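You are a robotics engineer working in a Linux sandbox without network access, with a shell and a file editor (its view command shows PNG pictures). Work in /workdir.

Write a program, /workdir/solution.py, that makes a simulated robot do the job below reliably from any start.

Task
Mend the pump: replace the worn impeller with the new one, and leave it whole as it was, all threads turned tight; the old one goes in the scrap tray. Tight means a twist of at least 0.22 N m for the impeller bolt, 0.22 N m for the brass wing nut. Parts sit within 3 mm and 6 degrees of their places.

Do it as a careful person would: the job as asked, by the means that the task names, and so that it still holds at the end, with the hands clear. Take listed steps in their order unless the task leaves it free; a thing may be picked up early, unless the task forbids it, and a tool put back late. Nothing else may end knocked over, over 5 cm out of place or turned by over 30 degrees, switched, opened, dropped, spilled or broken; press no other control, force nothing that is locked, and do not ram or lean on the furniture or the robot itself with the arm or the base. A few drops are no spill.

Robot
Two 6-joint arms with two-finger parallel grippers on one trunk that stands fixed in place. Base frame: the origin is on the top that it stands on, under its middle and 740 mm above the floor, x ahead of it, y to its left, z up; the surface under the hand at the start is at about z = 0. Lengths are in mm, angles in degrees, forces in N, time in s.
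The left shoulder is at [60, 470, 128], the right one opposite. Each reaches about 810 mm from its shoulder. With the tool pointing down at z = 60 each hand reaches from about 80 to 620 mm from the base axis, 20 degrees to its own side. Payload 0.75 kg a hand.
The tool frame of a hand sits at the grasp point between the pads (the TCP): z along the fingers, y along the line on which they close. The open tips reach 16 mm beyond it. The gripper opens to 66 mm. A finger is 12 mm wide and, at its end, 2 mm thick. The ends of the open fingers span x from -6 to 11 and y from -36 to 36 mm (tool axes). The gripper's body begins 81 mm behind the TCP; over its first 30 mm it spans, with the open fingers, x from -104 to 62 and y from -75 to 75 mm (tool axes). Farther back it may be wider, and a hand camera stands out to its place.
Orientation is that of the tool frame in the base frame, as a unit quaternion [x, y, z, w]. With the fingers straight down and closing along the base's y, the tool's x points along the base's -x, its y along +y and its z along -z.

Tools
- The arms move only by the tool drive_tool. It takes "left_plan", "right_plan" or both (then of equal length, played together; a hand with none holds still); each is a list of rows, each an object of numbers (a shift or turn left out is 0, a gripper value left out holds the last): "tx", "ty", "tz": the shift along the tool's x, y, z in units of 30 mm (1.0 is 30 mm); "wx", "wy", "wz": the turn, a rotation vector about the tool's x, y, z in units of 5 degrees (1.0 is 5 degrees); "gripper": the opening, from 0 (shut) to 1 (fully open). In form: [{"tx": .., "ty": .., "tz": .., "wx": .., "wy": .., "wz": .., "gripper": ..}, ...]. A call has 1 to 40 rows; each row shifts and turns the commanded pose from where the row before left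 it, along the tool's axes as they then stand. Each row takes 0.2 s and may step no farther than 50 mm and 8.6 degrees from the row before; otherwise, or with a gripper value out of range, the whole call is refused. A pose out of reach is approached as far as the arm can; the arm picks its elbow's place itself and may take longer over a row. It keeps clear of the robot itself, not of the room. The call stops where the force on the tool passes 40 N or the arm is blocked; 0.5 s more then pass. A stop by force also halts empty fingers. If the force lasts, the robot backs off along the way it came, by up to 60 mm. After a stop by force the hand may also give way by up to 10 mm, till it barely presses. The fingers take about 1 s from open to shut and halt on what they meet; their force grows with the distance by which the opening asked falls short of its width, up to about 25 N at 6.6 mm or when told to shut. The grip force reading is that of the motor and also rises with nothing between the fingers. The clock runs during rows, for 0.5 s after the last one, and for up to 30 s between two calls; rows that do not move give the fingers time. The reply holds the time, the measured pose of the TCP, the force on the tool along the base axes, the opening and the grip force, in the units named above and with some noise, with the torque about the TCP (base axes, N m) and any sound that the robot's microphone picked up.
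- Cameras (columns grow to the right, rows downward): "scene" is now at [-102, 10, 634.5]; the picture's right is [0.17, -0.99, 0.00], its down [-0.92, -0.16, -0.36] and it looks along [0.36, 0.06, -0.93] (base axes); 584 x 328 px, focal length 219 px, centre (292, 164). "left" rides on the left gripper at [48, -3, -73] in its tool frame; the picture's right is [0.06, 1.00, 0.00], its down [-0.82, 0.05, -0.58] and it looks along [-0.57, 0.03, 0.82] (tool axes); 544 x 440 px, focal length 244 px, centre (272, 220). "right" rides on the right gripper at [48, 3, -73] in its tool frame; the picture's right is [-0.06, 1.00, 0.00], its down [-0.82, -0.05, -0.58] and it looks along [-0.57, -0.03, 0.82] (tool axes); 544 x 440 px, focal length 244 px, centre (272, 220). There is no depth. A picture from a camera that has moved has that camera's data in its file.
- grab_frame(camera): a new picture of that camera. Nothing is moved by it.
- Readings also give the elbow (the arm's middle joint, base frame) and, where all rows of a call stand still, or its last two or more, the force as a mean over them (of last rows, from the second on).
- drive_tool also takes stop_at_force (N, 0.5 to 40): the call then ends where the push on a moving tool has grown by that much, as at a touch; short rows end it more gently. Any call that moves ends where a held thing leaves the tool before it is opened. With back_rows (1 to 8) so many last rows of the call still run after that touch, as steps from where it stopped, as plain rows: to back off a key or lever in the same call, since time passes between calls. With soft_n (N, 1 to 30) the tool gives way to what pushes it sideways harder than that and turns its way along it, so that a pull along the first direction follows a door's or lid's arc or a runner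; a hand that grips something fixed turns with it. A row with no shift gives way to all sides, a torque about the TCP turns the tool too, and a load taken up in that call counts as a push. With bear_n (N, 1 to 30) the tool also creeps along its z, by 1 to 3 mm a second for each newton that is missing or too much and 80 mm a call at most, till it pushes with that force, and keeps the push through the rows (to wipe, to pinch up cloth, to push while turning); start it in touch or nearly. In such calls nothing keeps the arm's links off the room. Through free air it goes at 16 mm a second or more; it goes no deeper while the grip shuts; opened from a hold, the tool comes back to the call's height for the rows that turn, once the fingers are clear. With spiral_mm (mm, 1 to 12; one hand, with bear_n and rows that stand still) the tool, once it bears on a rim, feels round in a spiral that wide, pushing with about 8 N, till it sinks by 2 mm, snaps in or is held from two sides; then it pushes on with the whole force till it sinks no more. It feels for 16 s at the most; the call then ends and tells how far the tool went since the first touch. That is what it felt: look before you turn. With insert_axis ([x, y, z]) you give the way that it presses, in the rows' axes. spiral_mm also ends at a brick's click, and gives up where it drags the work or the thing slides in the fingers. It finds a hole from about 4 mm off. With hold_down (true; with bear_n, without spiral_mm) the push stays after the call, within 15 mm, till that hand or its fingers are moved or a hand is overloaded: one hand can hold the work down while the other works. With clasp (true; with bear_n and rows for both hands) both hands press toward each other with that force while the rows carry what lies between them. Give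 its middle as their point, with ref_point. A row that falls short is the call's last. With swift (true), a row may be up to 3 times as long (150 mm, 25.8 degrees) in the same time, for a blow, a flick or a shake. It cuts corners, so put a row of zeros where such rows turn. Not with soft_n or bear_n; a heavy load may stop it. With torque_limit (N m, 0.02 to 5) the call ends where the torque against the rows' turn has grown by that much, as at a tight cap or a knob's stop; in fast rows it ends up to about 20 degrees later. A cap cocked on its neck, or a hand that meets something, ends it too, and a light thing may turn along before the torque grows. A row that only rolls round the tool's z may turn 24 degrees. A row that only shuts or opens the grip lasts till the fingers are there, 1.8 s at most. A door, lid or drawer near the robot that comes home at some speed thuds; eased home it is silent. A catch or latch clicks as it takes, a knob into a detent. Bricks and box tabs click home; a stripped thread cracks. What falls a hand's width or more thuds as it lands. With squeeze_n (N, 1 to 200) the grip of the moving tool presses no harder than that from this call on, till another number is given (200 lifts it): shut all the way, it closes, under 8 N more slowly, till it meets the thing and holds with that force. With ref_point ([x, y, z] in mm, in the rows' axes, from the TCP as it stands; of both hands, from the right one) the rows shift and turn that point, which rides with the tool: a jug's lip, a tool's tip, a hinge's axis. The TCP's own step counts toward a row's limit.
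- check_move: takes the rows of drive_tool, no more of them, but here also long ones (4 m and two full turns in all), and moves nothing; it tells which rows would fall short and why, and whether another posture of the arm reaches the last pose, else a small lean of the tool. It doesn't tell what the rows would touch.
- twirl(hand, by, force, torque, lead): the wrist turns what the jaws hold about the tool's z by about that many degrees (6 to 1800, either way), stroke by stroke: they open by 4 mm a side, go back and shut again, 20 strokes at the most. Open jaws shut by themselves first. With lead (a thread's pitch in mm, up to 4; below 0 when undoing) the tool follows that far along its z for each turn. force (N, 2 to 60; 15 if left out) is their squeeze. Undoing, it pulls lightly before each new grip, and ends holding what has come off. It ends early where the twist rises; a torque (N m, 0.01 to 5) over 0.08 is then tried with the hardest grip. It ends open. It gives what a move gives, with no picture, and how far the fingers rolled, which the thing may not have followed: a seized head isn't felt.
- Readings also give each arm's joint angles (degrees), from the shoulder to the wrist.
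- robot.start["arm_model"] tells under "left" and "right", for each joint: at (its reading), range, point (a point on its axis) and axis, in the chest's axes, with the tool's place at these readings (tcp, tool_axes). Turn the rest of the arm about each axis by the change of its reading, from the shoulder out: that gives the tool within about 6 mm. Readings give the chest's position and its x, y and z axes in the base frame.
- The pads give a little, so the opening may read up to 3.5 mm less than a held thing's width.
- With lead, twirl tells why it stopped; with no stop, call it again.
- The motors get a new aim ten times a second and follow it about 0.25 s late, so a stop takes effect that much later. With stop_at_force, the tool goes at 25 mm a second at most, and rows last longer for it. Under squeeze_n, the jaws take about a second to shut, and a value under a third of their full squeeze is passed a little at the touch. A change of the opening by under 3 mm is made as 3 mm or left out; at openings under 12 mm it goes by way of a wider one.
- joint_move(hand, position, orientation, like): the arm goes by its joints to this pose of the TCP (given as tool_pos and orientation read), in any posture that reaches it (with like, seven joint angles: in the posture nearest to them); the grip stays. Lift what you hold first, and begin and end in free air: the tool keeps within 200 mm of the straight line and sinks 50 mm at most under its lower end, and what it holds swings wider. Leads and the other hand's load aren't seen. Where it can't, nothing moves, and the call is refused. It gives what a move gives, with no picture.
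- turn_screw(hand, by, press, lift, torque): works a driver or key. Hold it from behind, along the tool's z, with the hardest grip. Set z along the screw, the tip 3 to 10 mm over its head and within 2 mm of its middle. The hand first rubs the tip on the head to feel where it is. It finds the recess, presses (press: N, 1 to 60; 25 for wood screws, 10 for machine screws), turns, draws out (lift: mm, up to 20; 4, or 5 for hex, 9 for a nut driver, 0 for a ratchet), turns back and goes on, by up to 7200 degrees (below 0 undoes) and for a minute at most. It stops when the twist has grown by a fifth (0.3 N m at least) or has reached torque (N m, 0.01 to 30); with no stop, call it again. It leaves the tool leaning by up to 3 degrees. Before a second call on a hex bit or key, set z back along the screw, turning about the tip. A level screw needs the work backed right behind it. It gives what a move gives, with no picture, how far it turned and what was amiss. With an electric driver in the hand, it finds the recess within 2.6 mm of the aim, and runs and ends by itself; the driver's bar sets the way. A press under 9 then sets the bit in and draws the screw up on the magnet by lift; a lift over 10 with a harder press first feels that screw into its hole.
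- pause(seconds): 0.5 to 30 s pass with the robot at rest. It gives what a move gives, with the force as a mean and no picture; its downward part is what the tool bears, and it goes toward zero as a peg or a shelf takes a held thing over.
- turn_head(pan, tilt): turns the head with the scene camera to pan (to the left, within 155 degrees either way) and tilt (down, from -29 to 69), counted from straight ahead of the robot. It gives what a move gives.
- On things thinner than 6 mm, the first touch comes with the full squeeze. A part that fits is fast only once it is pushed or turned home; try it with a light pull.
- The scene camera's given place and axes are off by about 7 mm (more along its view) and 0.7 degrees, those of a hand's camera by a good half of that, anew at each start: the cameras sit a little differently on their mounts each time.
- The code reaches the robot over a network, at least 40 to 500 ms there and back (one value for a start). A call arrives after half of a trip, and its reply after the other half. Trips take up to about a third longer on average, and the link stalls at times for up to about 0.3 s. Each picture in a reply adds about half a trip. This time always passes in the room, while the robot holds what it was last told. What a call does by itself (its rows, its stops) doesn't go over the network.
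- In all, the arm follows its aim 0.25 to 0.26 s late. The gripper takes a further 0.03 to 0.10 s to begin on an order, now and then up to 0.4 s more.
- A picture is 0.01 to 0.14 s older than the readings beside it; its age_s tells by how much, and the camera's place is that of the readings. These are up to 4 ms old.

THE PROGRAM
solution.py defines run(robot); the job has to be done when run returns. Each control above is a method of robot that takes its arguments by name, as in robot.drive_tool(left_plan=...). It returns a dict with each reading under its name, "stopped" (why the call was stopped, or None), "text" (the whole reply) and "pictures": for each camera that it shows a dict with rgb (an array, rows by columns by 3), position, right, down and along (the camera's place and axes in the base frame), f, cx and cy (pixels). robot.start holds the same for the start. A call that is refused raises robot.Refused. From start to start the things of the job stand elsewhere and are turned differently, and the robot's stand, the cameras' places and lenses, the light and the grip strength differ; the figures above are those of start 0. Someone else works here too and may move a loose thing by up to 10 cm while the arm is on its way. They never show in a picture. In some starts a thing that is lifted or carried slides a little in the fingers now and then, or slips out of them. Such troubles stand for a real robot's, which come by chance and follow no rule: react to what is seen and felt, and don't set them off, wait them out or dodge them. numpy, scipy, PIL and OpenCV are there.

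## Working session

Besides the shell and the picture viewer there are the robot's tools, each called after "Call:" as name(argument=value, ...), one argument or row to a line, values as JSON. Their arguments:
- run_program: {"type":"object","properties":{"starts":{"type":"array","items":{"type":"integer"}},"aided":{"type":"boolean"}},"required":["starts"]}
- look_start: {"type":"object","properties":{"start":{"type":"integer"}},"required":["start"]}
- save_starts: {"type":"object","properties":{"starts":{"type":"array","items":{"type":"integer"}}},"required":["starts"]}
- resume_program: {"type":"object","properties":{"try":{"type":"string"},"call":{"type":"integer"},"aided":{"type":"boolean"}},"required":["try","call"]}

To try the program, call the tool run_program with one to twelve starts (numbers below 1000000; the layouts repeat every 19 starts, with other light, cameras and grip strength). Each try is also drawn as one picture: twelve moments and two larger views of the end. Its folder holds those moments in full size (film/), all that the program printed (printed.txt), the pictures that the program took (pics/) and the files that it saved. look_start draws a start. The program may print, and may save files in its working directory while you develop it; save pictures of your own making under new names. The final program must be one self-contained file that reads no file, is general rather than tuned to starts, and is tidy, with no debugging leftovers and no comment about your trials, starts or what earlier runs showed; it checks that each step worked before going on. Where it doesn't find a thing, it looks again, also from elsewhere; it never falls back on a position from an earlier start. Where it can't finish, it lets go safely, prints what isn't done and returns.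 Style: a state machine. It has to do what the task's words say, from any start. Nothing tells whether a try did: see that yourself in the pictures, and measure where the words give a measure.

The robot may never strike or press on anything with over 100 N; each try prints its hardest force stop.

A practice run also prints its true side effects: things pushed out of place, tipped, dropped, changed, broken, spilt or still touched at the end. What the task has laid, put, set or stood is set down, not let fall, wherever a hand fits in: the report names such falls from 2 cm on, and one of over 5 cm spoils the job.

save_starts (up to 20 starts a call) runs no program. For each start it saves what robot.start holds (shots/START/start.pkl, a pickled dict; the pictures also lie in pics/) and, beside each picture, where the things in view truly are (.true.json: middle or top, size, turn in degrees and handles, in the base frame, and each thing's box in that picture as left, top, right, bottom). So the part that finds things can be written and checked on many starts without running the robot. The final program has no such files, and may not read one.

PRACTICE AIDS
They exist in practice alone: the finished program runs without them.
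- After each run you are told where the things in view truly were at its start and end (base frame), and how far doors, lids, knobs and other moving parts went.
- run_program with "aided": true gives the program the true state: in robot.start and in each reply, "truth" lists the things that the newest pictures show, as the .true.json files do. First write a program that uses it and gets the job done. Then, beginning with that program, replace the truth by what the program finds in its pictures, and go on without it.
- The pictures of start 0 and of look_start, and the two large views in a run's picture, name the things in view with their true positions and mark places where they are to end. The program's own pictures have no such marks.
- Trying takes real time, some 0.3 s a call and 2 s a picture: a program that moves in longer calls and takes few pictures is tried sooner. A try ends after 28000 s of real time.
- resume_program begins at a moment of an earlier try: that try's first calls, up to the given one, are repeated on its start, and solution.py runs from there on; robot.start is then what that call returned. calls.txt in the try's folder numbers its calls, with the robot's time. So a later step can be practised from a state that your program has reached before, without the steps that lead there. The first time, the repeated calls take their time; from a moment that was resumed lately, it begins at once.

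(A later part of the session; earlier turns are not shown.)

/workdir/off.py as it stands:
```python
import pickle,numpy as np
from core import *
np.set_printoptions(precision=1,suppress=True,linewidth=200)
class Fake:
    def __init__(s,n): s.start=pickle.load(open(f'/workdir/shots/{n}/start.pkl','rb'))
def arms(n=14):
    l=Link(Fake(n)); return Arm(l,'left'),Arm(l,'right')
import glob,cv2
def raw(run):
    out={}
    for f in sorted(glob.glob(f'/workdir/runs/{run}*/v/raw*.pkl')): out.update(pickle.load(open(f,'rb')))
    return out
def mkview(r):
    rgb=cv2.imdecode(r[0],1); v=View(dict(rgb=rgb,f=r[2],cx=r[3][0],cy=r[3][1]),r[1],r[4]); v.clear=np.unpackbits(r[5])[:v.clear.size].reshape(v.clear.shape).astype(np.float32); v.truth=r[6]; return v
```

```bash
cd /workdir && wc -l src/*.py && cat mk.sh ed.py && cat t104.py
```

```text
  206 src/a_geometry.py
  196 src/b_view.py
  315 src/c_arm.py
  261 src/d_parts.py
  890 src/e_job.py
 1868 total
#!/bin/bash
# mk.sh [python kwargs for harness.start]
cd /workdir; cat src/[a-e]_*.py > core.py
cat > solution.py <<F
import sys; sys.path.insert(0,'/workdir')
import harness
def run(robot): harness.start(robot,$1)
F
python3 -c "import core"
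def sub(f,a,b):
    s=open(f).read(); assert s.count(a)==1,(f,a,s.count(a)); open(f,'w').write(s.replace(a,b))
def between(f,a,b,new):
    s=open(f).read(); i=s.index(a); j=s.index(b,i); open(f,'w').write(s[:i]+new+s[j:])
A,B,C,D,E=['src/'+n for n in ('a_geometry.py','b_view.py','c_arm.py','d_parts.py','e_job.py')]
from off import *
import core,time
core.note=lambda *a:None; core.NewImpeller=core.Impeller
HULL=[np.vstack([circle(r,z,24)[:,:3] for r,z in ((40,0),(40,3),(38,8),(13,20))])]
def after(run,st,i,j=1):
    cp=sorted(glob.glob(f'runs/{run}/cp*{st}.pkl'))[j]; job=pickle.load(open(cp,'rb'))[0]; R=raw(run); return job,mkview(R[[k for k in sorted(R) if k>job.link.calls][i]])
W='scrap_worn_impeller'
for a in (('076_start264',W,0),('076_start264',W,13),('075_start266',W,0),('075_start264',W,0),('075_start265',W,0),('074_start256','lift_worn_impeller',0,0),('074_start257','lift_worn_impeller',0,0),('074_start256','check_new_impeller',0,0),('074_start258','check_new_impeller',0,0)):
    job,v=after(*a); p=job.new if 'new' in a[1] else job.worn; p.held=None; seat=job.on_pump(0,100); t=time.time()
    T0=v.locate(p.COLOUR,seat[:3,3]+UP*16,45,40)[0]
    g=[shift(z=z-6)@T0@pose(turn=rot(a*heading(y))) for z in (-10,0,10) for a,ys in ((0,[0]),(20,range(0,360,45))) for y in ys]
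    T,o=v.match(HULL,p.COLOUR,g,[20,20,15,20,20,.1])
    T1=search([v.edge_rating(IMPELLER)],[shift(z=z)@T@pose(turn=rot([x,y,0])) for z in(-4,-2,0,2,4) for x in(-8,-4,0,4,8) for y in(-8,-4,0,4,8)],5,.8)
    T1,s=fit([(v,IMPELLER)],T1,[5,5,4,3,3,.1])
    print(a[0],a[2],T[:3,3],round(tilt(T)),round(bearing(T[:3,2])),round(o,2),'|',T1[:3,3],round(tilt(T1)),round(bearing(T1[:3,2])),round(s/.4,2),'mid',apply(T1,UP*10),round(time.time()-t,1))
```

```bash
cd /workdir && cat src/e_job.py
```

```text
# ---------------------------------------------------------------- the job


class Job:
    """The state machine. Each state is a method that gives the next state, or raises Trouble and is tried again."""

    KEY_TWIST = 0.55    # the reading, with the wrist's friction in it, at which the bolt is surely tight
    VISITS = 7          # to one state, at the most
    NUDGES = [(-0.2, 0.2), (-1.3, 0.0), (-0.5, -1.2), (-0.5, 1.4), (1.1, 0.0)]   # outward and sideways

    def __init__(self, robot):
        self.link = Link(robot)
        self.left, self.right = self.arms = [Arm(self.link, side) for side in ("left", "right")]
        self.strainer = Strainer("strainer", self.left, shift(150, 0, STRAINER_TOP))
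        self.key = Key("hex key", self.right, shift(150, 0, KEY_TIP))
        self.new = Impeller("new impeller", self.right, shift(150, 0, 0))
        self.tray = Tray("scrap tray", self.right, shift(150, 0, TRAY_FLOOR))
        self.worn = WornImpeller("worn impeller", self.right, None)
        self.bolt = Bolt("impeller bolt", self.left, None)
        self.nuts = [Nut(f"{arm.side} wing nut", arm, None) for arm in self.arms]
        self.parts = [self.strainer, self.key, self.new, self.tray, self.worn, self.bolt, *self.nuts]
        self.nut = self.nuts[0]
        self.pump = self.key_home = self.hand_at_shaft = self.wood = self.leaflet = None
        self.scene_error = np.zeros(3)
        self.parking, self.seats = {}, {}
        self.closing = self.swung = False
        self.last_swing = None
        self.todo = ["open the pump", "scrap the worn impeller", "seat the new impeller", "tighten the impeller bolt",
                     "seat the strainer", *(f"tighten the {nut.name}" for nut in self.nuts)]

    def done(self, step):
        self.todo = [other for other in self.todo if other != step]

    # ---- looking

    def scene(self):
        picture = self.link.picture("scene")
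        view = View(picture, pose(-self.scene_error) @ camera_pose(picture), self.wood)
        self.wood = view.wood
        return view

    def spot_from_above(self, *parts):
        """Finds parts anywhere on the bench with the head's camera, turning the head if need be."""
        for pan in (0, -25, 25):
            if abs(self.link.reading["head pan, tilt"][0] - pan) > 1:
                self.link.call("turn_head", pan=pan, tilt=66)
            view = self.scene()
            try:
                for part in parts:
                    part.spot(view, 360, [150, 0])
                return view
            except Trouble as trouble:
                complaint = trouble
        raise complaint

    def find(self, part, span=12, view=None, far=130):
        """Finds a part with a hand's camera, near its last place or else farther off."""
        view, last = view or part.arm.view(), part.pose
        for reach in (span, far):
            try:
                return part.see(view, reach)
            except Trouble:
                part.pose = last
        part.lost = True
        raise Trouble(f"the {part.name} is not where it was expected")

    def overviews(self, arm, *areas):
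        """Views from above of areas (centre, span): the head's, and those of a hand's camera from several sides."""
        for centre, span in areas:
            for pan in (0, 30 * arm.sign):
                self.link.call("turn_head", pan=pan, tilt=66)
                yield self.scene(), centre, span
            for turn in (0, 90, -90, 170):
                yaw = arm.azimuth(centre) + turn
                look = at_height(hand(centre - 40 * heading(yaw), yaw), 260)
                if arm.posture(look) is not None and arm.clearance(look, self.obstacles()).min() > 10:
                    self.travel(arm, look)
                    yield arm.view(), centre, span

    def clues(self, part, decoys):
        """Where a lost part may be: at its seat if it was near that or in the air, and wherever its colour shows."""
        last, seat, pump = part.pose, self.seat_of(part), self.pump[:3, 3]
        if apart(last[:3, 3], seat[:3, 3]) < 25 or last[2, 3] > part.STAND + 40:
            yield seat
        height = last[2, 3] if last[2, 3] < part.STAND + 15 else part.STAND
        areas = [(np.r_[last[:2, 3], height], 220), (np.r_[pump[:2], height], 400)]
        if part in self.nuts:
            areas.insert(0 if apart(last[:3, 3], pump) < 90 else 1, (pump, 70))
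        alike = [(other, other.pose) for other in self.parts
                 if other is not part and other.COLOUR in (part.COLOUR, "yellow")]
        for view, centre, span in self.overviews(part.arm, *areas):
            if centre is not pump:
                view.hide(PUMP_BULK, at_height(self.pump, 0))
                view.hide([cylinder(15, 0, 1) + [x, y, 0] for x, y, _, _ in self.leaflet], np.eye(4))
            for other, T in alike + [(part, T) for T in decoys]:
                if centre is not pump or T[2, 3] > STRAINER_TOP - 10:
                    view.hide([cylinder(other.RADIUS + 8, other.MIDDLE - 14, other.MIDDLE + 14)], T)
            with suppress(Trouble):
                part.pose = at_height(last, centre[2])
                part.spot(view, span, centre)
                yield part.pose

    def identify(self, part):
        """Takes a close look at a part. Gives it as it lies, for a loose nut may be on its side."""
        arm, grasps = part.arm, [part.pose @ part.grasp(yaw) for yaw in range(0, 360, 15)]
        arm.grip(66)
        self.travel(arm, shift(z=55) @ self.best_pose(part, grasps))
        view = arm.view()
        if part in self.nuts and not self.is_on_thread(part):
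            ways = part, FallenNut(part.name, arm, part.pose)
            for way in ways:
                way.spot(view, 20, way.pose[:3, 3])
            note('  lying', *[float(way.align(view, 9, False)[1]) for way in ways])  # DEV
            part = max(ways, key=lambda way: way.align(view, 9, False)[1])
        self.find(part, 20, view, far=part.RADIUS)
        return part

    def hunt(self, part):
        """Follows the clues to a part that has been moved or has fallen, till one is borne out."""
        last, decoys = part.pose, []
        for clue in self.clues(part, decoys):
            part.pose = clue
            with suppress(Trouble):
                return part if self.load(part.arm) else self.identify(part)
            decoys.append(clue)
        part.pose = last
        raise Trouble(f"the {part.name} is nowhere to be seen")

    def seat_of(self, part):
        """Where a part belongs."""
        if isinstance(part, Fastener):
            return shift(z=part.rise()) @ self.thread(part)
        if isinstance(part, Impeller):
            return self.seats.get(self.worn, self.on_pump(0, IMPELLER_SEAT))
        return self.key_home if part is self.key else self.seats.get(part, self.pump)

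    def is_seated(self, part):
        return part.held is None and np.linalg.norm(gap(self.seat_of(part), part.pose)[:3]) < 4

    def on_pump(self, x, z):
        return at_height(self.pump @ shift(x), z)

    def place_pump(self, T):
        """Notes where the pump stands, with its parts still on it."""
        self.pump = self.strainer.pose = T
        self.worn.pose = self.on_pump(0, IMPELLER_SEAT)
        for part in (self.bolt, *self.nuts):
            part.pose = self.thread(part)

    def obstacles(self):
        """What stands on the bench, as upright cylinders (x, y, radius, top)."""
        things = [POLE, (*self.pump[:2, 3], 86, HOUSING_TOP), (*apply(self.pump, [-30, -100, 0])[:2], 22, 125),
                  (*self.tray.pose[:2, 3], 80, 30), *self.leaflet]
        things += [(*self.on_pump(x, 0)[:2, 3], 5, STUD_TOP) for x in (-STUD, STUD)]
        things += [(*arm.shoulder[:2], *size) for arm in self.arms for size in ((110, 20), (80, 180))]
        things += [(*apply(self.key_home, [x, 0, 0])[:2], 14, 122) for x in (-26, 0, 26)]
        if self.strainer.held is None:
            things += [(*self.strainer.pose[:2, 3], 82, self.strainer.pose[2, 3])]
        return np.array(things, float)

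    def choose_parking(self, view, *parts):
        """Notes where the leaflet leans, and chooses free places for parts: near the pump, but off the tall key."""
        grid = level_grid((-100, 520), (-560, 560), 0, 4)
        paper = cv2.blur(view.chart("paper", grid), (5, 5)) > 0.6
        paper &= grid[..., 0] > 0
        behind_foot = 4 * np.cumsum(np.maximum.accumulate(paper), 0)
        pillars = np.dstack([grid[..., :2], np.full(paper.shape, 10), np.minimum(50 + 2.5 * behind_foot, 265)])
        self.leaflet = pillars[::5, ::5][paper[::5, ::5]]
        taken = cv2.medianBlur((view.chart("wood", grid) < 0.5).astype(np.uint8), 3)
        taken |= np.all(np.abs(apply(inverse(self.pump), grid)[..., :2]) < BOARD, axis=-1)
        taken |= apart(grid, self.pump[:3, 3]) < 115
        for arm in self.arms:
            taken |= np.hypot(np.maximum(grid[..., 0] - arm.shoulder[0], 0), grid[..., 1] - arm.shoulder[1]) < 120
        room = 4 * cv2.distanceTransform(np.pad(1 - taken, 1), cv2.DIST_L2, 5)[1:-1, 1:-1]
        for part in parts:
            reach = apart(grid, part.arm.shoulder)
            usable = (room > part.ROOM) & (reach > 190) & (reach < 470) & (np.abs(grid[..., 0] - 175) < 185)
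            require(usable.any(), f"there is no room for the {part.name}")
            score = np.minimum(room, 110) + 0.3 * np.minimum(apart(grid, self.key_home[:3, 3]), 230)
            score -= 0.1 * apart(grid, self.pump[:3, 3])
            self.parking[part] = grid[usable][np.argmax(score[usable])]
            self.rooms = getattr(self, 'rooms', []) + [room[usable][np.argmax(score[usable])]]  # DEV
            distance = apart(grid, self.parking[part])
            room = np.minimum(room, distance - 45) * (distance > 135)
        note('parking', *self.parking.values())  # DEV

    # ---- handling

    def load(self, arm):
        """The part that an arm holds, or None."""
        return next((part for part in self.parts if part.arm is arm and part.held is not None), None)

    def travel(self, arm, target):
        """Goes to a pose over everything on the bench, or straight there if it is just above or below."""
        nearby = apart(arm.tool()[:3, 3], target[:3, 3]) < 25 and np.linalg.norm(gap(arm.tool(), target)[3:]) < 25
        arm.travel(target, 0 if nearby else (self.load(arm) or Part).CRUISE)

    def rest(self, arm):
        lean = (self.load(arm) or Part).LEAN
        self.travel(arm, hand([230 + 3 * lean, arm.sign * 450, 320], 0, lean))

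    def best_pose(self, part, candidates):
        """Of hand poses that would all do for a part, the one in reach that is clearest of things and easiest."""
        arm, obstacles, rated = part.arm, self.obstacles(), []
        obstacles = obstacles[apart(obstacles, candidates[0][:3, 3]) > 40]
        for T in candidates:
            postures = [arm.posture(each) for each in (T, at_height(T, part.CRUISE))]
            clearances = arm.clearance(T, obstacles)
            if all(q is not None for q in postures) and clearances.min() > -20:
                crowding = np.sum(np.minimum(clearances - 25, 0) ** 2) / 25
                rated.append((-crowding - 0.05 * abs(postures[0][5]), len(rated), T))
        require(rated, f"the {arm.side} arm cannot get at the {part.name}")
        note('  best', float(max(rated)[0]), round(bearing(-max(rated)[2][:3, 0])))  # DEV
        return max(rated)[2]

    def reach_for(self, part, yaws=None):
        """Brings the open hand round a part, following it if it has been moved. Yaws are those allowed to the hand."""
        arm = part.arm
        arm.grip(part.OPENING)
        for _ in range(4):
            before = levelled(part.pose)
            turns = part.YAWS if yaws is None else np.array(yaws) - bearing(before[:3, 0])
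            grasp = self.best_pose(part, [before @ part.grasp(turn) for turn in turns])
            self.travel(arm, shift(z=50) @ grasp)
            change = gap(before, levelled(self.find(part)))
            turn = change[5] if yaws is None else 0
            if np.linalg.norm(change[:2]) < 10 and abs(turn) < 10:
                break
        turned = rot(UP * turn) @ grasp[:3, :3]
        arm.move(pose(part.grip_point() + UP * 22 - turned @ part.PAD, turned))
        part.see(arm.view())
        short = arm.glide(part.PAD, part.grip_point(), near=3)
        require(short < 5.5, f"the hand does not get down to the {part.name}")
        if short > 1:
            arm.relax()

    def close_on(self, part):
        """Shuts the fingers on a part. On the bolt they may have met the hub below its collar, or the cap above."""
        for _ in range(4 if part is self.bolt else 1):
            excess = part.arm.grip(0) - part.WIDTH
            if part.is_gripped():
                return
            note('  missed', part.arm.opening())  # DEV
            if part is self.bolt:
                part.arm.grip(part.OPENING)
                part.pose = shift(z=1.6 if excess > 0 else -2.5) @ part.pose
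                part.arm.glide(part.PAD, part.grip_point(), beyond=0.4)
        raise Trouble(f"the fingers have missed the {part.name}")

    def take_hold(self, part):
        """Grips the part that the hand is round, and notes how it sits in the fingers."""
        self.close_on(part)
        if part is not self.key:
            part.glance(part.arm.view(), 3)
        part.held = inverse(part.arm.tool()) @ levelled(part.pose)

    def lift(self, part, by, force=10.0):
        """Draws the held part straight up, with no more than a force. Gives whether it came."""
        arm = part.arm
        short = arm.glide(part.held[:3, 3], apply(arm.tool(), part.held[:3, 3]) + UP * by, force=force, near=-9)
        require(part.is_gripped(), f"the {part.name} has slipped out of the fingers")
        return short < 3

    def pick(self, part, lift, yaws=None):
        if part.held is None:
            self.reach_for(part, yaws)
            self.take_hold(part)
            self.seats.setdefault(part, levelled(part.pose))
            require(self.lift(part, lift), f"the {part.name} does not come up")

    def carry(self, part, goals, hover):
        """Carries the held part over the handiest of the goals. Gives the view of it from there."""
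        arm = part.arm
        self.travel(arm, shift(z=hover) @ self.best_pose(part, [goal @ inverse(part.held) for goal in goals]))
        require(part.is_gripped(), f"the {part.name} has slipped out of the fingers")
        return arm.view()

    def lower(self, part, place, near=6.0, force=3.0, within=4.0):
        """Lowers the held part until it rests, which has to be within so much of the place's height."""
        short = part.arm.glide(part.held[:3, 3], place, beyond=9, force=force, near=near)
        require(part.is_gripped(), f"the {part.name} has slipped out of the fingers")
        require(short < within, f"the {part.name} stops {short:.0f} mm above its place")

    def slip_over(self, part, seat, hover):
        """Puts the held part over the shaft or the studs, and feels round if it comes down on top of them."""
< truncated lines 288-544 >
...2)
            if apart(self.key_tip(), top) < 0.7 + 0.15 * attempt:
                break
            arm.glide(key.held[:3, 3], top + UP * 15, near=-9)
        short = arm.glide(key.held[:3, 3], top, beyond=7, near=9)
        self.rest(self.left)
        require(-5 < short < 1.5, "the key has missed the socket")
        return top

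    def swing_key(self, way, wanted):
        """Sets the key on the bolt and swings it, anticlockwise if way is 1, pushing lightly so that it drops in.

        Ends early at the wanted twist. Gives how far the key turned in the socket, and the most twist."""
        arm, key = self.right, self.key
        yaws = self.key_yaws()[::way]
        top = self.set_key(yaws[0])
        depths, twists, turned = [top[2] - self.key_tip()[2]], [0.0], 0.0
        for yaw in yaws[1:]:
            arm.move(self.key_at(top - UP * 7.5, yaw), rest=2, pressing=True)
            self.last_swing = yaw
            depths.append(top[2] - self.key_tip()[2])
            twists.append(way * arm.twist())
            note('  swing', round(yaw), self.key_tip() - top, twists[-1], arm.read('contact_force'), self.truth(self.bolt))  # DEV
            require(key.is_gripped() and depths[-1] < 7, "the key has slipped")
            turned += 4 * (turned > 0 or depths[-1] > min(depths[0] + 1.5, 2.3))
            if min(twists[-2:]) > wanted or way > 0 and turned > 45:
                break
        return turned, min(twists[-2:])

    def sight_hole(self):
        """Carries the key to its block and looks past its tip. Gives the mouth of its hole."""
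        arm, key, mouth = self.right, self.key, self.key_home @ shift(z=BLOCK_TOP - KEY_TIP)
        key.see(self.carry(key, [mouth], 60))
        arm.move(mouth @ shift(-14, 37, 32) @ inverse(key.held), rest=2)
        view = arm.view()
        mouth = search([view.edge_rating(KEY_HOLE)], [mouth], 12, 0.5)
        mouth, share = fit([(view, KEY_HOLE)], mouth, [5, 5, 0.1, 0.1, 0.1, 0.1], bloom=1)
        note('  hole', gap(self.key_home, mouth), float(share))  # DEV
        require(share > 0.6, "the key's hole is not to be seen")
        return mouth

    # ---- states

    def look_over_bench(self):
        for arm in self.arms:
            arm.grip(66)
            self.rest(arm)
        view = self.spot_from_above(self.strainer, self.key, self.new, self.tray)
        studs = view.locate("brass", self.strainer.pose[:3, 3] + UP * 14, 2, 72)[0]
        self.place_pump(upright(self.strainer.pose[:3, 3], bearing(studs[:3, 0]) % 180))
        self.key_home = self.key.pose
        note('pump yaw', bearing(self.pump[:3, 0]))  # DEV
        self.choose_parking(view, self.strainer, *self.nuts)
        return self.calibrate_cameras

    def calibrate_cameras(self):
        for arm, place in ((self.left, self.parking[self.strainer]), (self.right, self.parking[self.nuts[1]])):
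            for yaw in arm.azimuth(place) + np.array([0, -30, 30, -60]):
                self.travel(arm, hand(place + UP * 150 - 40 * heading(yaw), yaw))
                if arm.find_mount():
                    break
            else:
                raise Trouble(f"the {arm.side} camera does not show its fingers")
            self.rest(arm)
        return self.survey_pump

    def survey_pump(self):
        survey = Survey(self.arms)
        for arm in self.arms[::-1]:
            for back, rise, yaw, lean in ((90, 90, 90, 15), (50, 60, 30, 10)):
                self.travel(arm, hand(self.pump[:3, 3] + [0, arm.sign * back, rise], -arm.sign * yaw, lean))
                seen = self.find(self.strainer, 30 if back > 50 else 10, arm.view())
                self.place_pump(survey.add(arm, seen @ spin(180 * (seen[1, 0] < 0))))
            self.rest(arm)
        self.spot_from_above(self.strainer)
        self.scene_error = self.scene_error + self.strainer.pose[:3, 3] - self.pump[:3, 3]
        view = self.spot_from_above(self.key, self.new, self.tray)
        self.key.pose = self.key_home = upright(self.key.pose[:3, 3], wrap(bearing(self.key.pose[:3, 0]), 180))
        self.choose_parking(view, self.strainer, *self.nuts)
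        return self.undo_nut

    def undo_nut(self):
        if self.is_on_thread(self.nut):
            self.grip_on_thread(self.nut)
            self.unscrew(self.nut)
        return self.park_nut

    def park_nut(self):
        self.park(self.nut, self.any_way_round(self.parking[self.nut]))
        if self.nut is self.nuts[0]:
            self.nut = self.nuts[1]
            return self.undo_nut
        self.strainer.pose = self.pump
        return self.lift_strainer

    def lift_strainer(self):
        self.pick(self.strainer, 25, [-90])
        return self.park_strainer

    def park_strainer(self):
        strainer = self.strainer
        self.park(strainer, [upright(self.parking[strainer] + UP * strainer.STAND, bearing(self.pump[:3, 0]))])
        self.done("open the pump")
        return self.take_key

    def take_key(self):
        key, arm = self.key, self.right
        if key.held is None:
            self.reach_for(key)
            self.key_home = key.pose = key.pose @ spin(180 * (key.pose[:3, 0] @ arm.tool()[:3, 0] > 0))
            self.take_hold(key)
            require(self.lift(key, 45), "the key sticks in its block")
        self.swung = False
        return self.turn_bolt

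    def turn_bolt(self):
        """Loosens or tightens the bolt with the key. A key that has slid far in the fingers is taken anew."""
        key = self.key
        if key.held is None:
            return self.take_key
        key.see(self.carry(key, [at_height(self.key_home, BLOCK_TOP)], 60))
        note('  slid', key.slide())  # DEV
        if key.slide() > 9:
            return self.return_key
        if self.closing:
            self.swung = self.swing_key(-1, self.KEY_TWIST)[1] > self.KEY_TWIST
        else:
            self.swung = self.swing_key(1, 0.9)[0] > 35
        if self.swung and self.closing:
            self.done("tighten the impeller bolt")
        return self.draw_key

    def draw_key(self):
        """Eases the key back from the end of its swing until it comes out of the socket."""
        arm, key, top = self.right, self.key, self.thread(self.bolt)[:3, 3]
        if key.held is not None and apart(self.key_tip(), top) < 20:
            for back in (5, 9, 2, 13):
                yaw = self.last_swing + (back if self.closing else -back)
                arm.move(self.key_at(self.key_tip(), yaw), pressing=True)
                if self.lift(key, 18):
                    break
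                arm.relax()
            else:
                raise Trouble("the key sticks in the socket")
            arm.move(self.key_at(top + UP * 30, arm.azimuth(top)))
        return self.return_key if self.swung else self.turn_bolt

    def return_key(self):
        key, arm = self.key, self.right
        if key.held is not None:
            mouth = self.sight_hole() @ shift((0, 0, 2.5, -2.5)[key.misses % 4])
            arm.move(mouth @ shift(z=26) @ inverse(key.held))
            short = arm.glide(key.held[:3, 3], mouth[:3, 3], beyond=14, force=5)
            if short > -11:
                key.held, key.misses = key.held @ shift(z=-short), key.misses + 1
                raise Trouble("the key has come down beside its hole")
            self.lower(key, np.r_[self.key_tip()[:2], self.key_home[2, 3]], near=3, force=4, within=14)
            self.let_go(key)
        key.pose = self.key_home
        self.find(key)
        self.rest(arm)
        if not self.swung:
            return self.take_key
        return self.seat_strainer if self.closing else self.undo_bolt

    def undo_bolt(self):
        bolt, arm = self.bolt, self.left
        if self.is_on_thread(bolt):
            self.grip_on_thread(bolt)
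            twists = []
            for _ in range(4):
                arm.roll(12)
                twists.append(arm.twist())
            note('  try', np.array(twists))  # DEV
            if np.mean(twists[1:]) > 0.145:
                self.let_go(bolt)
                self.rest(arm)
                return self.take_key
            self.unscrew(bolt)
        self.rest(arm)
        self.worn.pose = self.on_pump(0, IMPELLER_SEAT)
        return self.lift_worn_impeller

    def lift_worn_impeller(self):
        self.pick(self.worn, 30)
        self.hand_at_shaft = self.right.tool() if self.hand_at_shaft is None else self.hand_at_shaft
        return self.scrap_worn_impeller

    def scrap_worn_impeller(self):
        worn, tray, arm = self.worn, self.tray, self.right
        self.pick(worn, 30)
        looks = [hand(tray.pose[:3, 3] + UP * 215 - 67 * heading(yaw), yaw, worn.LEAN) for yaw in range(0, 360, 15)]
        self.travel(arm, self.best_pose(tray, looks))
        view = arm.view()
        view.hide(IMPELLER_BULK, worn.glance(view))
        self.find(tray, 20, view)
        self.set_down(worn, self.any_way_round(tray.pose[:3, 3]), 50)
        view = arm.view()
        view.hide(IMPELLER_BULK, worn.see(view, 12))
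        offset = inverse(tray.see(view, 6)) @ worn.pose
        require(np.abs(offset[:2, 3]).max() < 28 and offset[2, 3] < 10, "the worn impeller is not in the tray")
        self.rest(arm)
        self.done("scrap the worn impeller")
        with suppress(Trouble):
            self.spot_from_above(self.new)
        return self.seat_new_impeller

    def seat_new_impeller(self):
        new, arm, seat = self.new, self.right, self.seat_of(self.new)[:3, 3]
        if self.is_seated(new):
            return self.check_new_impeller
        self.pick(new, 25 if new.pose[2, 3] > 50 else 15)
        yaw = bearing(self.hand_at_shaft[:3, 0]) - bearing(arm.tool()[:3, 0]) + bearing((arm.tool() @ new.held)[:3, 0])
        self.slip_over(new, upright(seat, yaw), 45)
        self.let_go(new)
        return self.check_new_impeller

    def check_new_impeller(self):
        new, seat = self.new, self.seat_of(self.new)
        self.travel(self.right, pose(seat[:3, 3] + UP * 72, self.hand_at_shaft[:3, :3]))
        new.pose = shift(z=2) @ seat
        self.find(new, 20)
        self.rest(self.right)
        if not self.is_seated(new):
            return self.seat_new_impeller
        self.done("seat the new impeller")
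        self.closing = True
        return self.start_bolt

    def start_bolt(self):
        if not self.is_on_thread(self.bolt):
            self.catch_thread(self.bolt)
        return self.screw_bolt

    def screw_bolt(self):
        if not self.is_on_thread(self.bolt):
            return self.start_bolt
        if self.bolt.undone > 1:
            self.screw_down(self.bolt)
        self.rest(self.left)
        return self.take_key

    def seat_strainer(self):
        strainer, seat = self.strainer, self.seat_of(self.strainer)
        if not self.is_seated(strainer):
            self.pick(strainer, 25 if strainer.pose[2, 3] > 100 else 10)
            self.slip_over(strainer, seat, 35)
            self.let_go(strainer)
            self.find(strainer)
        require(self.is_seated(strainer), "the strainer does not sit")
        self.done("seat the strainer")
        self.nut = self.nuts[0]
        return self.start_nut

    def start_nut(self):
        """A nut that is still held after a miss may sit badly in the fingers, so it is set down and taken anew."""
        if self.nut.held is not None:
            self.park(self.nut, self.any_way_round(self.parking[self.nut]))
        if not self.is_on_thread(self.nut):
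            self.catch_thread(self.nut)
        return self.tighten_nut

    def tighten_nut(self):
        if not self.is_on_thread(self.nut):
            return self.start_nut
        require(self.screw_down(self.nut), f"the {self.nut.name} does not get tight")
        require(self.nut.undone < 5, f"the {self.nut.name} binds before it is home")
        self.rest(self.nut.arm)
        self.done(f"tighten the {self.nut.name}")
        if self.nut is self.nuts[0]:
            self.nut = self.nuts[1]
            return self.start_nut
        return None

    # ---- running

    def back_off(self):
        """After a trouble: brings the hands clear, with what they still hold."""
        for arm in self.arms:
            part, low = self.load(arm), arm.tool()[2, 3] < 290
            if part is not None and not part.is_gripped():
                part.pose, part.held, part.lost = levelled(arm.tool() @ part.held), None, True
                with suppress(Trouble):
                    arm.grip(20)
            elif part is self.key:
                arm.relax()
                self.lift(part, 12 * low)
            elif part is not None and low and not self.lift(part, 30, force=6):
                part.pose, part.held = levelled(arm.tool() @ part.held), None
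            if self.load(arm) is None and low:
                arm.relax()
                arm.grip(min(arm.opening() + 18, 66))
                arm.move(arm.drawn_in(shift(z=40) @ arm.tool()), pace=15)
            self.rest(arm)

    def find_lost_parts(self):
        for part in self.parts:
            if part.lost:
                found = self.hunt(part)
                if found is not part:
                    self.stand_up(part, found)
                part.lost = False

    def put_down(self, part):
        """Gets a held part out of the hand: the key into its block, anything else onto a free place of the bench."""
        if part is self.key:
            self.return_key()
        else:
            self.choose_parking(self.scene(), part)
            self.park(part, self.any_way_round(self.parking[part] + UP * part.STAND))

    def give_up(self):
        for _ in range(3):
            for arm in self.arms:
                with suppress(*FAILURES):
                    self.back_off()
                if self.load(arm) is not None:
                    with suppress(*FAILURES):
                        self.put_down(self.load(arm))
        print("Not done:", ", ".join(self.todo))

    def run(self, state=None):  # DEV
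    #F def run(self):
        state, visits, troubled = state or self.look_over_bench, Counter(), getattr(self, 'troubled', False)  # DEV
        #F state, visits, troubled = self.look_over_bench, Counter(), False
        while state is not None:
            self.checkpoint(state)  # DEV
            visits[state, self.nut, self.closing] += 1
            if visits[state, self.nut, self.closing] > self.VISITS:
                self.give_up()
                return
            try:
                if troubled:
                    self.back_off()
                    self.find_lost_parts()
                state, troubled = state(), False
            except FAILURES as trouble:
                print(f"{state.__name__}: {trouble}")
                note('TROUBLE', repr(trouble))  # DEV
                troubled = True
        print("The pump is mended.")

    def checkpoint(self, state): pass  # DEV


def run(robot):
    Job(robot).run()
```

```bash
cd /workdir && sed -n 286,546p src/e_job.py
```

```text
    def slip_over(self, part, seat, hover):
        """Puts the held part over the shaft or the studs, and feels round if it comes down on top of them."""
        arm, frame = part.arm, rot(UP * part.arm.azimuth(seat[:3, 3]))
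        part.see(self.carry(part, [seat], hover))
        for offset in self.NUDGES:
            if np.any(np.abs(gap(part.pose, seat)[3:]) > part.ASKEW):
                arm.move(pose(part.pose[:3, 3], seat[:3, :3]) @ inverse(part.held), rest=2)
                part.see(arm.view())
            goal = seat[:3, 3] + frame @ np.r_[offset, 0]
            short = arm.glide(part.held[:3, 3], goal, beyond=9, force=5, near=22, guided=part.GUIDED)
            if 4 < short < part.GUIDED:
                self.wiggle(part)
                short = arm.glide(part.held[:3, 3], goal, beyond=9, force=5, near=22, guided=part.GUIDED)
            require(part.is_gripped(), f"the {part.name} has slipped out of the fingers")
            if short < part.GUIDED:
                return
            require(self.lift(part, max(34 - short, 4)), f"the {part.name} sticks above its place")
            part.see(arm.view())
        raise Trouble(f"the {part.name} does not go down to its place")

    @staticmethod
    def wiggle(part):
        """Twists the held part to and fro about its axis, bearing down on it lightly."""
        arm = part.arm
        arm.relax()
        for angle in (8, -16, 16, -8):
            axis = pose(apply(arm.tool(), part.held[:3, 3]))
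            arm.move(axis @ spin(angle) @ shift(z=-2) @ inverse(axis) @ arm.tool(), rest=1, pressing=True)
            note('  wiggle', apply(arm.tool(), part.held[:3, 3]), arm.read('contact_force'))  # DEV

    def let_go(self, part):
        arm = part.arm
        if part.held is not None:
            part.pose, part.held = levelled(arm.tool() @ part.held), None
        arm.relax()
        arm.grip(part.OPENING)
        arm.move(shift(z=45) @ arm.tool(), pace=15)

    def set_down(self, part, goals, hover=28.0):
        """Sets the held part down, by feel, in the handiest of some poses at one place."""
        part.glance(self.carry(part, goals, hover))
        self.lower(part, goals[0][:3, 3], near=9, within=15)
        self.let_go(part)

    def park(self, part, goals):
        """Sets a part down on the bench, and looks how it stands."""
        self.pick(part, 16)
        self.set_down(part, goals)
        part.pose = at_height(part.pose, np.clip(part.pose[2, 3], part.STAND - 2, part.STAND + 5))
        self.find(part)
        self.rest(part.arm)

    @staticmethod
    def any_way_round(place):
        return [upright(place, yaw) for yaw in range(0, 360, 15)]

    def stand_up(self, nut, fallen):
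        """Lays a nut that is on its side handily at its parking place, and tips it upright."""
        arm, place, to_tip = nut.arm, self.parking[nut], NutToTip(nut.name, nut.arm, None)
        ways, grasp = [upright(place, arm.azimuth(place) + turn) for turn in (-110, -70, 70, 110)], to_tip.grasp(0)
        self.park(fallen, [self.best_pose(to_tip, [T @ grasp for T in ways]) @ inverse(grasp)])
        to_tip.pose = at_height(fallen.pose, 0)
        self.pick(to_tip, 16)
        self.set_down(to_tip, [shift(z=18) @ T @ pose(turn=rot([0, -85, 0])) for T in ways])
        nut.pose = at_height(to_tip.pose, 0) @ shift(-7) @ spin(90)
        self.rest(arm)

    # ---- turning threads by hand

    def thread(self, part):
        """Where the bolt or a nut sits when it is screwed home."""
        return self.on_pump(0, BOLT_TOP) if part is self.bolt else self.on_pump(part.arm.sign * STUD, STRAINER_TOP)

    def first_yaw(self, part):
        """The hand's yaw at the clockwise end of its strokes, which keep its overhang away from the trunk."""
        return part.arm.azimuth(self.thread(part)[:3, 3]) - 90 + 30 * part.arm.sign

    def stroke_left(self, part):
        """How far the hand has yet to roll to the clockwise end of its stroke."""
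        return wrap(bearing(-part.arm.tool()[:3, 0]) - self.first_yaw(part) - 90) + 90

    def is_on_thread(self, part):
        return part.held is None and apart(part.pose[:3, 3], self.thread(part)[:3, 3]) < 9

    def sight_thread(self, part, yaw, ahead=0.0):
        """Hovers over a thread. Gives the view and, from the part beneath, where the bolt or nut sits when home."""
        arm, home = part.arm, self.thread(part)
        self.travel(arm, hand(home[:3, 3] + UP * (part.GRIP_HEIGHT + 44) + ahead * heading(yaw), yaw))
        view = arm.view()
        if part is self.bolt:
            beneath = self.new if self.closing else self.worn
            beneath.pose = self.on_pump(0, IMPELLER_SEAT)
            return view, beneath.see(view, 8)[:3, 3] + UP * (BOLT_TOP - IMPELLER_SEAT)
        self.strainer.pose = self.pump
        return view, apply(self.strainer.see(view, 8), [arm.sign * STUD, 0, 0])

    def grip_on_thread(self, part):
        """Grips the bolt or a nut that is on its thread, somewhere within the hand's stroke."""
        part.arm.grip(part.OPENING)
        yaw = self.first_yaw(part)
        view, home = self.sight_thread(part, yaw + 90 * (part is not self.bolt))
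        part.pose = pose(home + UP * part.rise())
        if part is not self.bolt:
            yaw += (bearing(self.find(part)[:3, 0]) + 20 - yaw) % 180 - 20
        self.reach_for(part, [yaw])
        self.close_on(part)

    def regrip(self, part, way):
        """After half a turn, anticlockwise if way is 1: opens the fingers, rolls back and follows the thread."""
        arm = part.arm
        arm.grip(part.OPENING)
        arm.roll(-180 * way)
        part.count_half_turn(way)
        for _ in range(2):
            if not -1.8 < arm.tool()[2, 3] - part.grip_point()[2] < 1.0:
                arm.glide(part.PAD, part.grip_point())
        self.close_on(part)

    def unscrew(self, part):
        """Spins a gripped part off its thread by half turns, and draws it off once it is free."""
        arm = part.arm
        arm.roll(180 - self.stroke_left(part))
        while part.undone < part.HALF_TURNS + 8:
            self.regrip(part, 1)
            arm.roll(180)
            note('  undo', part.undone, arm.twist(), arm.opening(), arm.tool()[:3, 3] - part.pose[:3, 3])  # DEV
            if part.undone >= part.HALF_TURNS and (part.undone - part.HALF_TURNS) % 2 == 0:
                part.pose = upright(part.pose[:3, 3], bearing(arm.tool()[:3, 0]))
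                self.take_hold(part)
                if self.lift(part, 16, force=4):
                    return
                part.held = None
                arm.relax()
        raise Trouble(f"the {part.name} does not come off")

    def set_on_thread(self, part):
        """Stands the bolt or a nut on its thread, and leaves the fingers pressing it down lightly."""
        arm, yaw = part.arm, self.first_yaw(part) + 180
        self.pick(part, 16)
        view, home = self.sight_thread(part, yaw, 0 if part is self.bolt else 14)
        require(part.is_gripped(), f"the {part.name} has slipped out of the fingers")
        part.see(view)
        if part is not self.bolt:
            require(apart(part.held[:3, 3], part.PAD) < 4.5, f"the {part.name} has shifted in the fingers")
            view.hide(NUT, part.pose)
            outline = view.facing(STUD_END, pose(home))
            stud = search([view.edge_rating(outline)], [pose(home)], 4, 0.25)
            stud, share = fit([(view, outline)], stud, [3, 3, 0.05, 0.1, 0.1, 0.1], bloom=1)
            note('  stud', stud[:3, 3] - home, float(share), float(fit.bloom))  # DEV
            require(share > 0.5, "the stud is not to be seen")
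            home = stud[:3, 3]
        start = home + UP * part.PITCH / 2 * part.HALF_TURNS + heading(yaw) * (0, 0, 1.2, -1.2)[part.misses % 4]
        arm.move(pose(start + UP * 26 - part.pose[:3, 3]) @ arm.tool())
        self.lower(part, start, near=9, force=5)
        part.pose, part.undone = pose(start), part.HALF_TURNS

    def catch_thread(self, part):
        """Sets a part on its thread, gives it half a turn and pulls lightly: the thread has to hold it back."""
        self.set_on_thread(part)
        self.stroke(part)
        arm, point = part.arm, part.held[:3, 3]
        if arm.glide(point, apply(arm.tool(), point) + UP * 12, force=4, near=-9) < 3 and part.is_gripped():
            part.misses += 1
            raise Trouble(f"the {part.name} has missed its thread")
        part.held = None

    def stroke(self, part):
        """Half a turn clockwise, in small steps wherever the twist rises. Gives whether the part got tight."""
        arm, wary, twists = part.arm, 0, [0.0]
        for _ in range(70):
            left = self.stroke_left(part)
            if left < 4:
                break
            if wary > 0 or twists[-1] > 0.13 or part.is_tight(twists[-1]):
                arm.roll(-3)
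                wary -= 1
                note('  tight', arm.twist(), arm.opening(), left, self.truth(part))  # DEV
            else:
                wary = 5 * arm.roll(-left, 20 if part.undone > 3 else 8, torque_limit=0.12)
            twists.append(-arm.twist())
            if part.is_tight(min(twists[-2:])):
                return True
        return False

    def screw_down(self, part):
        """Spins a part that is on its thread down until it is tight, and lets go. Gives whether it got tight."""
        if not part.is_gripped():
            self.grip_on_thread(part)
        tight = self.stroke(part)
        if not tight:
            part.arm.relax()
        while not tight and part.undone > -5:
            self.regrip(part, -1)
            tight = self.stroke(part)
            note('  screw', part.undone, part.arm.twist(), part.arm.opening(), part.arm.tool()[:3, 3] - part.pose[:3, 3], self.truth(part))  # DEV
        self.let_go(part)
        return tight

    def truth(self, part): return ''  # DEV

    # ---- the key

    def key_at(self, tip, yaw):
        return upright(tip, yaw) @ inverse(self.key.held)

    def key_tip(self):
        return apply(self.right.tool(), self.key.held[:3, 3])

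    def key_yaws(self):
        """The yaws through which the right hand swings the key: those that keep it best in reach and off the trunk."""
        arm, top, margins = self.right, self.thread(self.bolt)[:3, 3], {}
        for yaw in arm.azimuth(top) + np.arange(-28, 53, 4):
            T = self.key_at(top + UP * 28, yaw)
            q = arm.posture(T)
            if q is not None:
                margins[yaw] = min(q[2] - arm.BEND, arm.clearance(T, POLE[None]).min() - 5)
        yaws = [yaw for yaw in sorted(margins, key=margins.get)[-19:] if margins[yaw] > 0]
        require(len(yaws) > 10, "the key cannot be swung far enough")
        return np.arange(min(yaws), max(yaws) + 1, 4)

    def sight_key(self):
        """Looks at the bolt and the key's tip from three sides. Gives the bolt's top as the right arm has it.

        A small mismatch is put down to the arms, the rest to the key having slid in the fingers."""
        left, right, key, top, views = self.left, self.right, self.key, self.thread(self.bolt)[:3, 3], []
        lowest, obstacles = pose(top - self.key_tip()) @ right.tool(), self.obstacles()
        looks = [hand(top - 80 * heading(yaw) + UP * 78, yaw, 45) for yaw in left.azimuth(top) + np.arange(-40, 36, 5)]
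        looks = [T for T in looks if left.posture(T) is not None and left.clearance(T, obstacles).min() > 5
                 and left.between_hands(T, lowest) > 40]
        require(len(looks) > 3, "there is no room to look at the key")
        left.grip(66)
        for look in (looks[0], looks[len(looks) // 2], looks[-1]):
            left.travel(look, Part.CRUISE * (apart(left.tool()[:3, 3], top) > 90))
            view, self.bolt.pose = left.view(), pose(top)
            view.hide(BOLT, self.bolt.see(view, 6))
            view.camera = inverse(right.tool()) @ pose(top - self.bolt.pose[:3, 3]) @ view.camera
            view.matched = (BOLT, pose(top))  # DEV
            views.append(view)
        for view in views:
            view.camera = right.tool() @ view.camera
        felt, seen = right.tool() @ key.held, key.align_from_aside(views)
        note('  sight', seen[:3, 3] - top, 'd', gap(felt, seen))  # DEV
        mismatch = felt[:3, 3] - seen[:3, 3]
        mismatch /= max(np.linalg.norm(mismatch) / 3, 1)
        key.held = inverse(right.tool()) @ pose(mismatch) @ seen
        return top + mismatch

    def set_key(self, yaw):
        """Stands the key's tip in the mouth of the bolt's socket. Gives the bolt's top as the right arm has it."""
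        arm, key, top = self.right, self.key, self.thread(self.bolt)[:3, 3]
        self.travel(arm, self.key_at(top + UP * 44, arm.azimuth(top)))
        arm.move(self.key_at(top + UP * 35, arm.azimuth(top)), self.key_at(top + UP * 28, yaw))
        for height in (22, 14):
            arm.glide(key.held[:3, 3], top + UP * height, near=0)
            top = self.sight_key()
            if apart(self.key_tip(), top) > 4 or self.key_tip()[2] < top[2] + height - 8:
                arm.move(self.key_at(top + UP * 24, yaw))
        for attempt in range(4):
            arm.glide(key.held[:3, 3], top + UP * 2.5, near=12)
            if apart(self.key_tip(), top) < 0.7 + 0.15 * attempt:
                break
```

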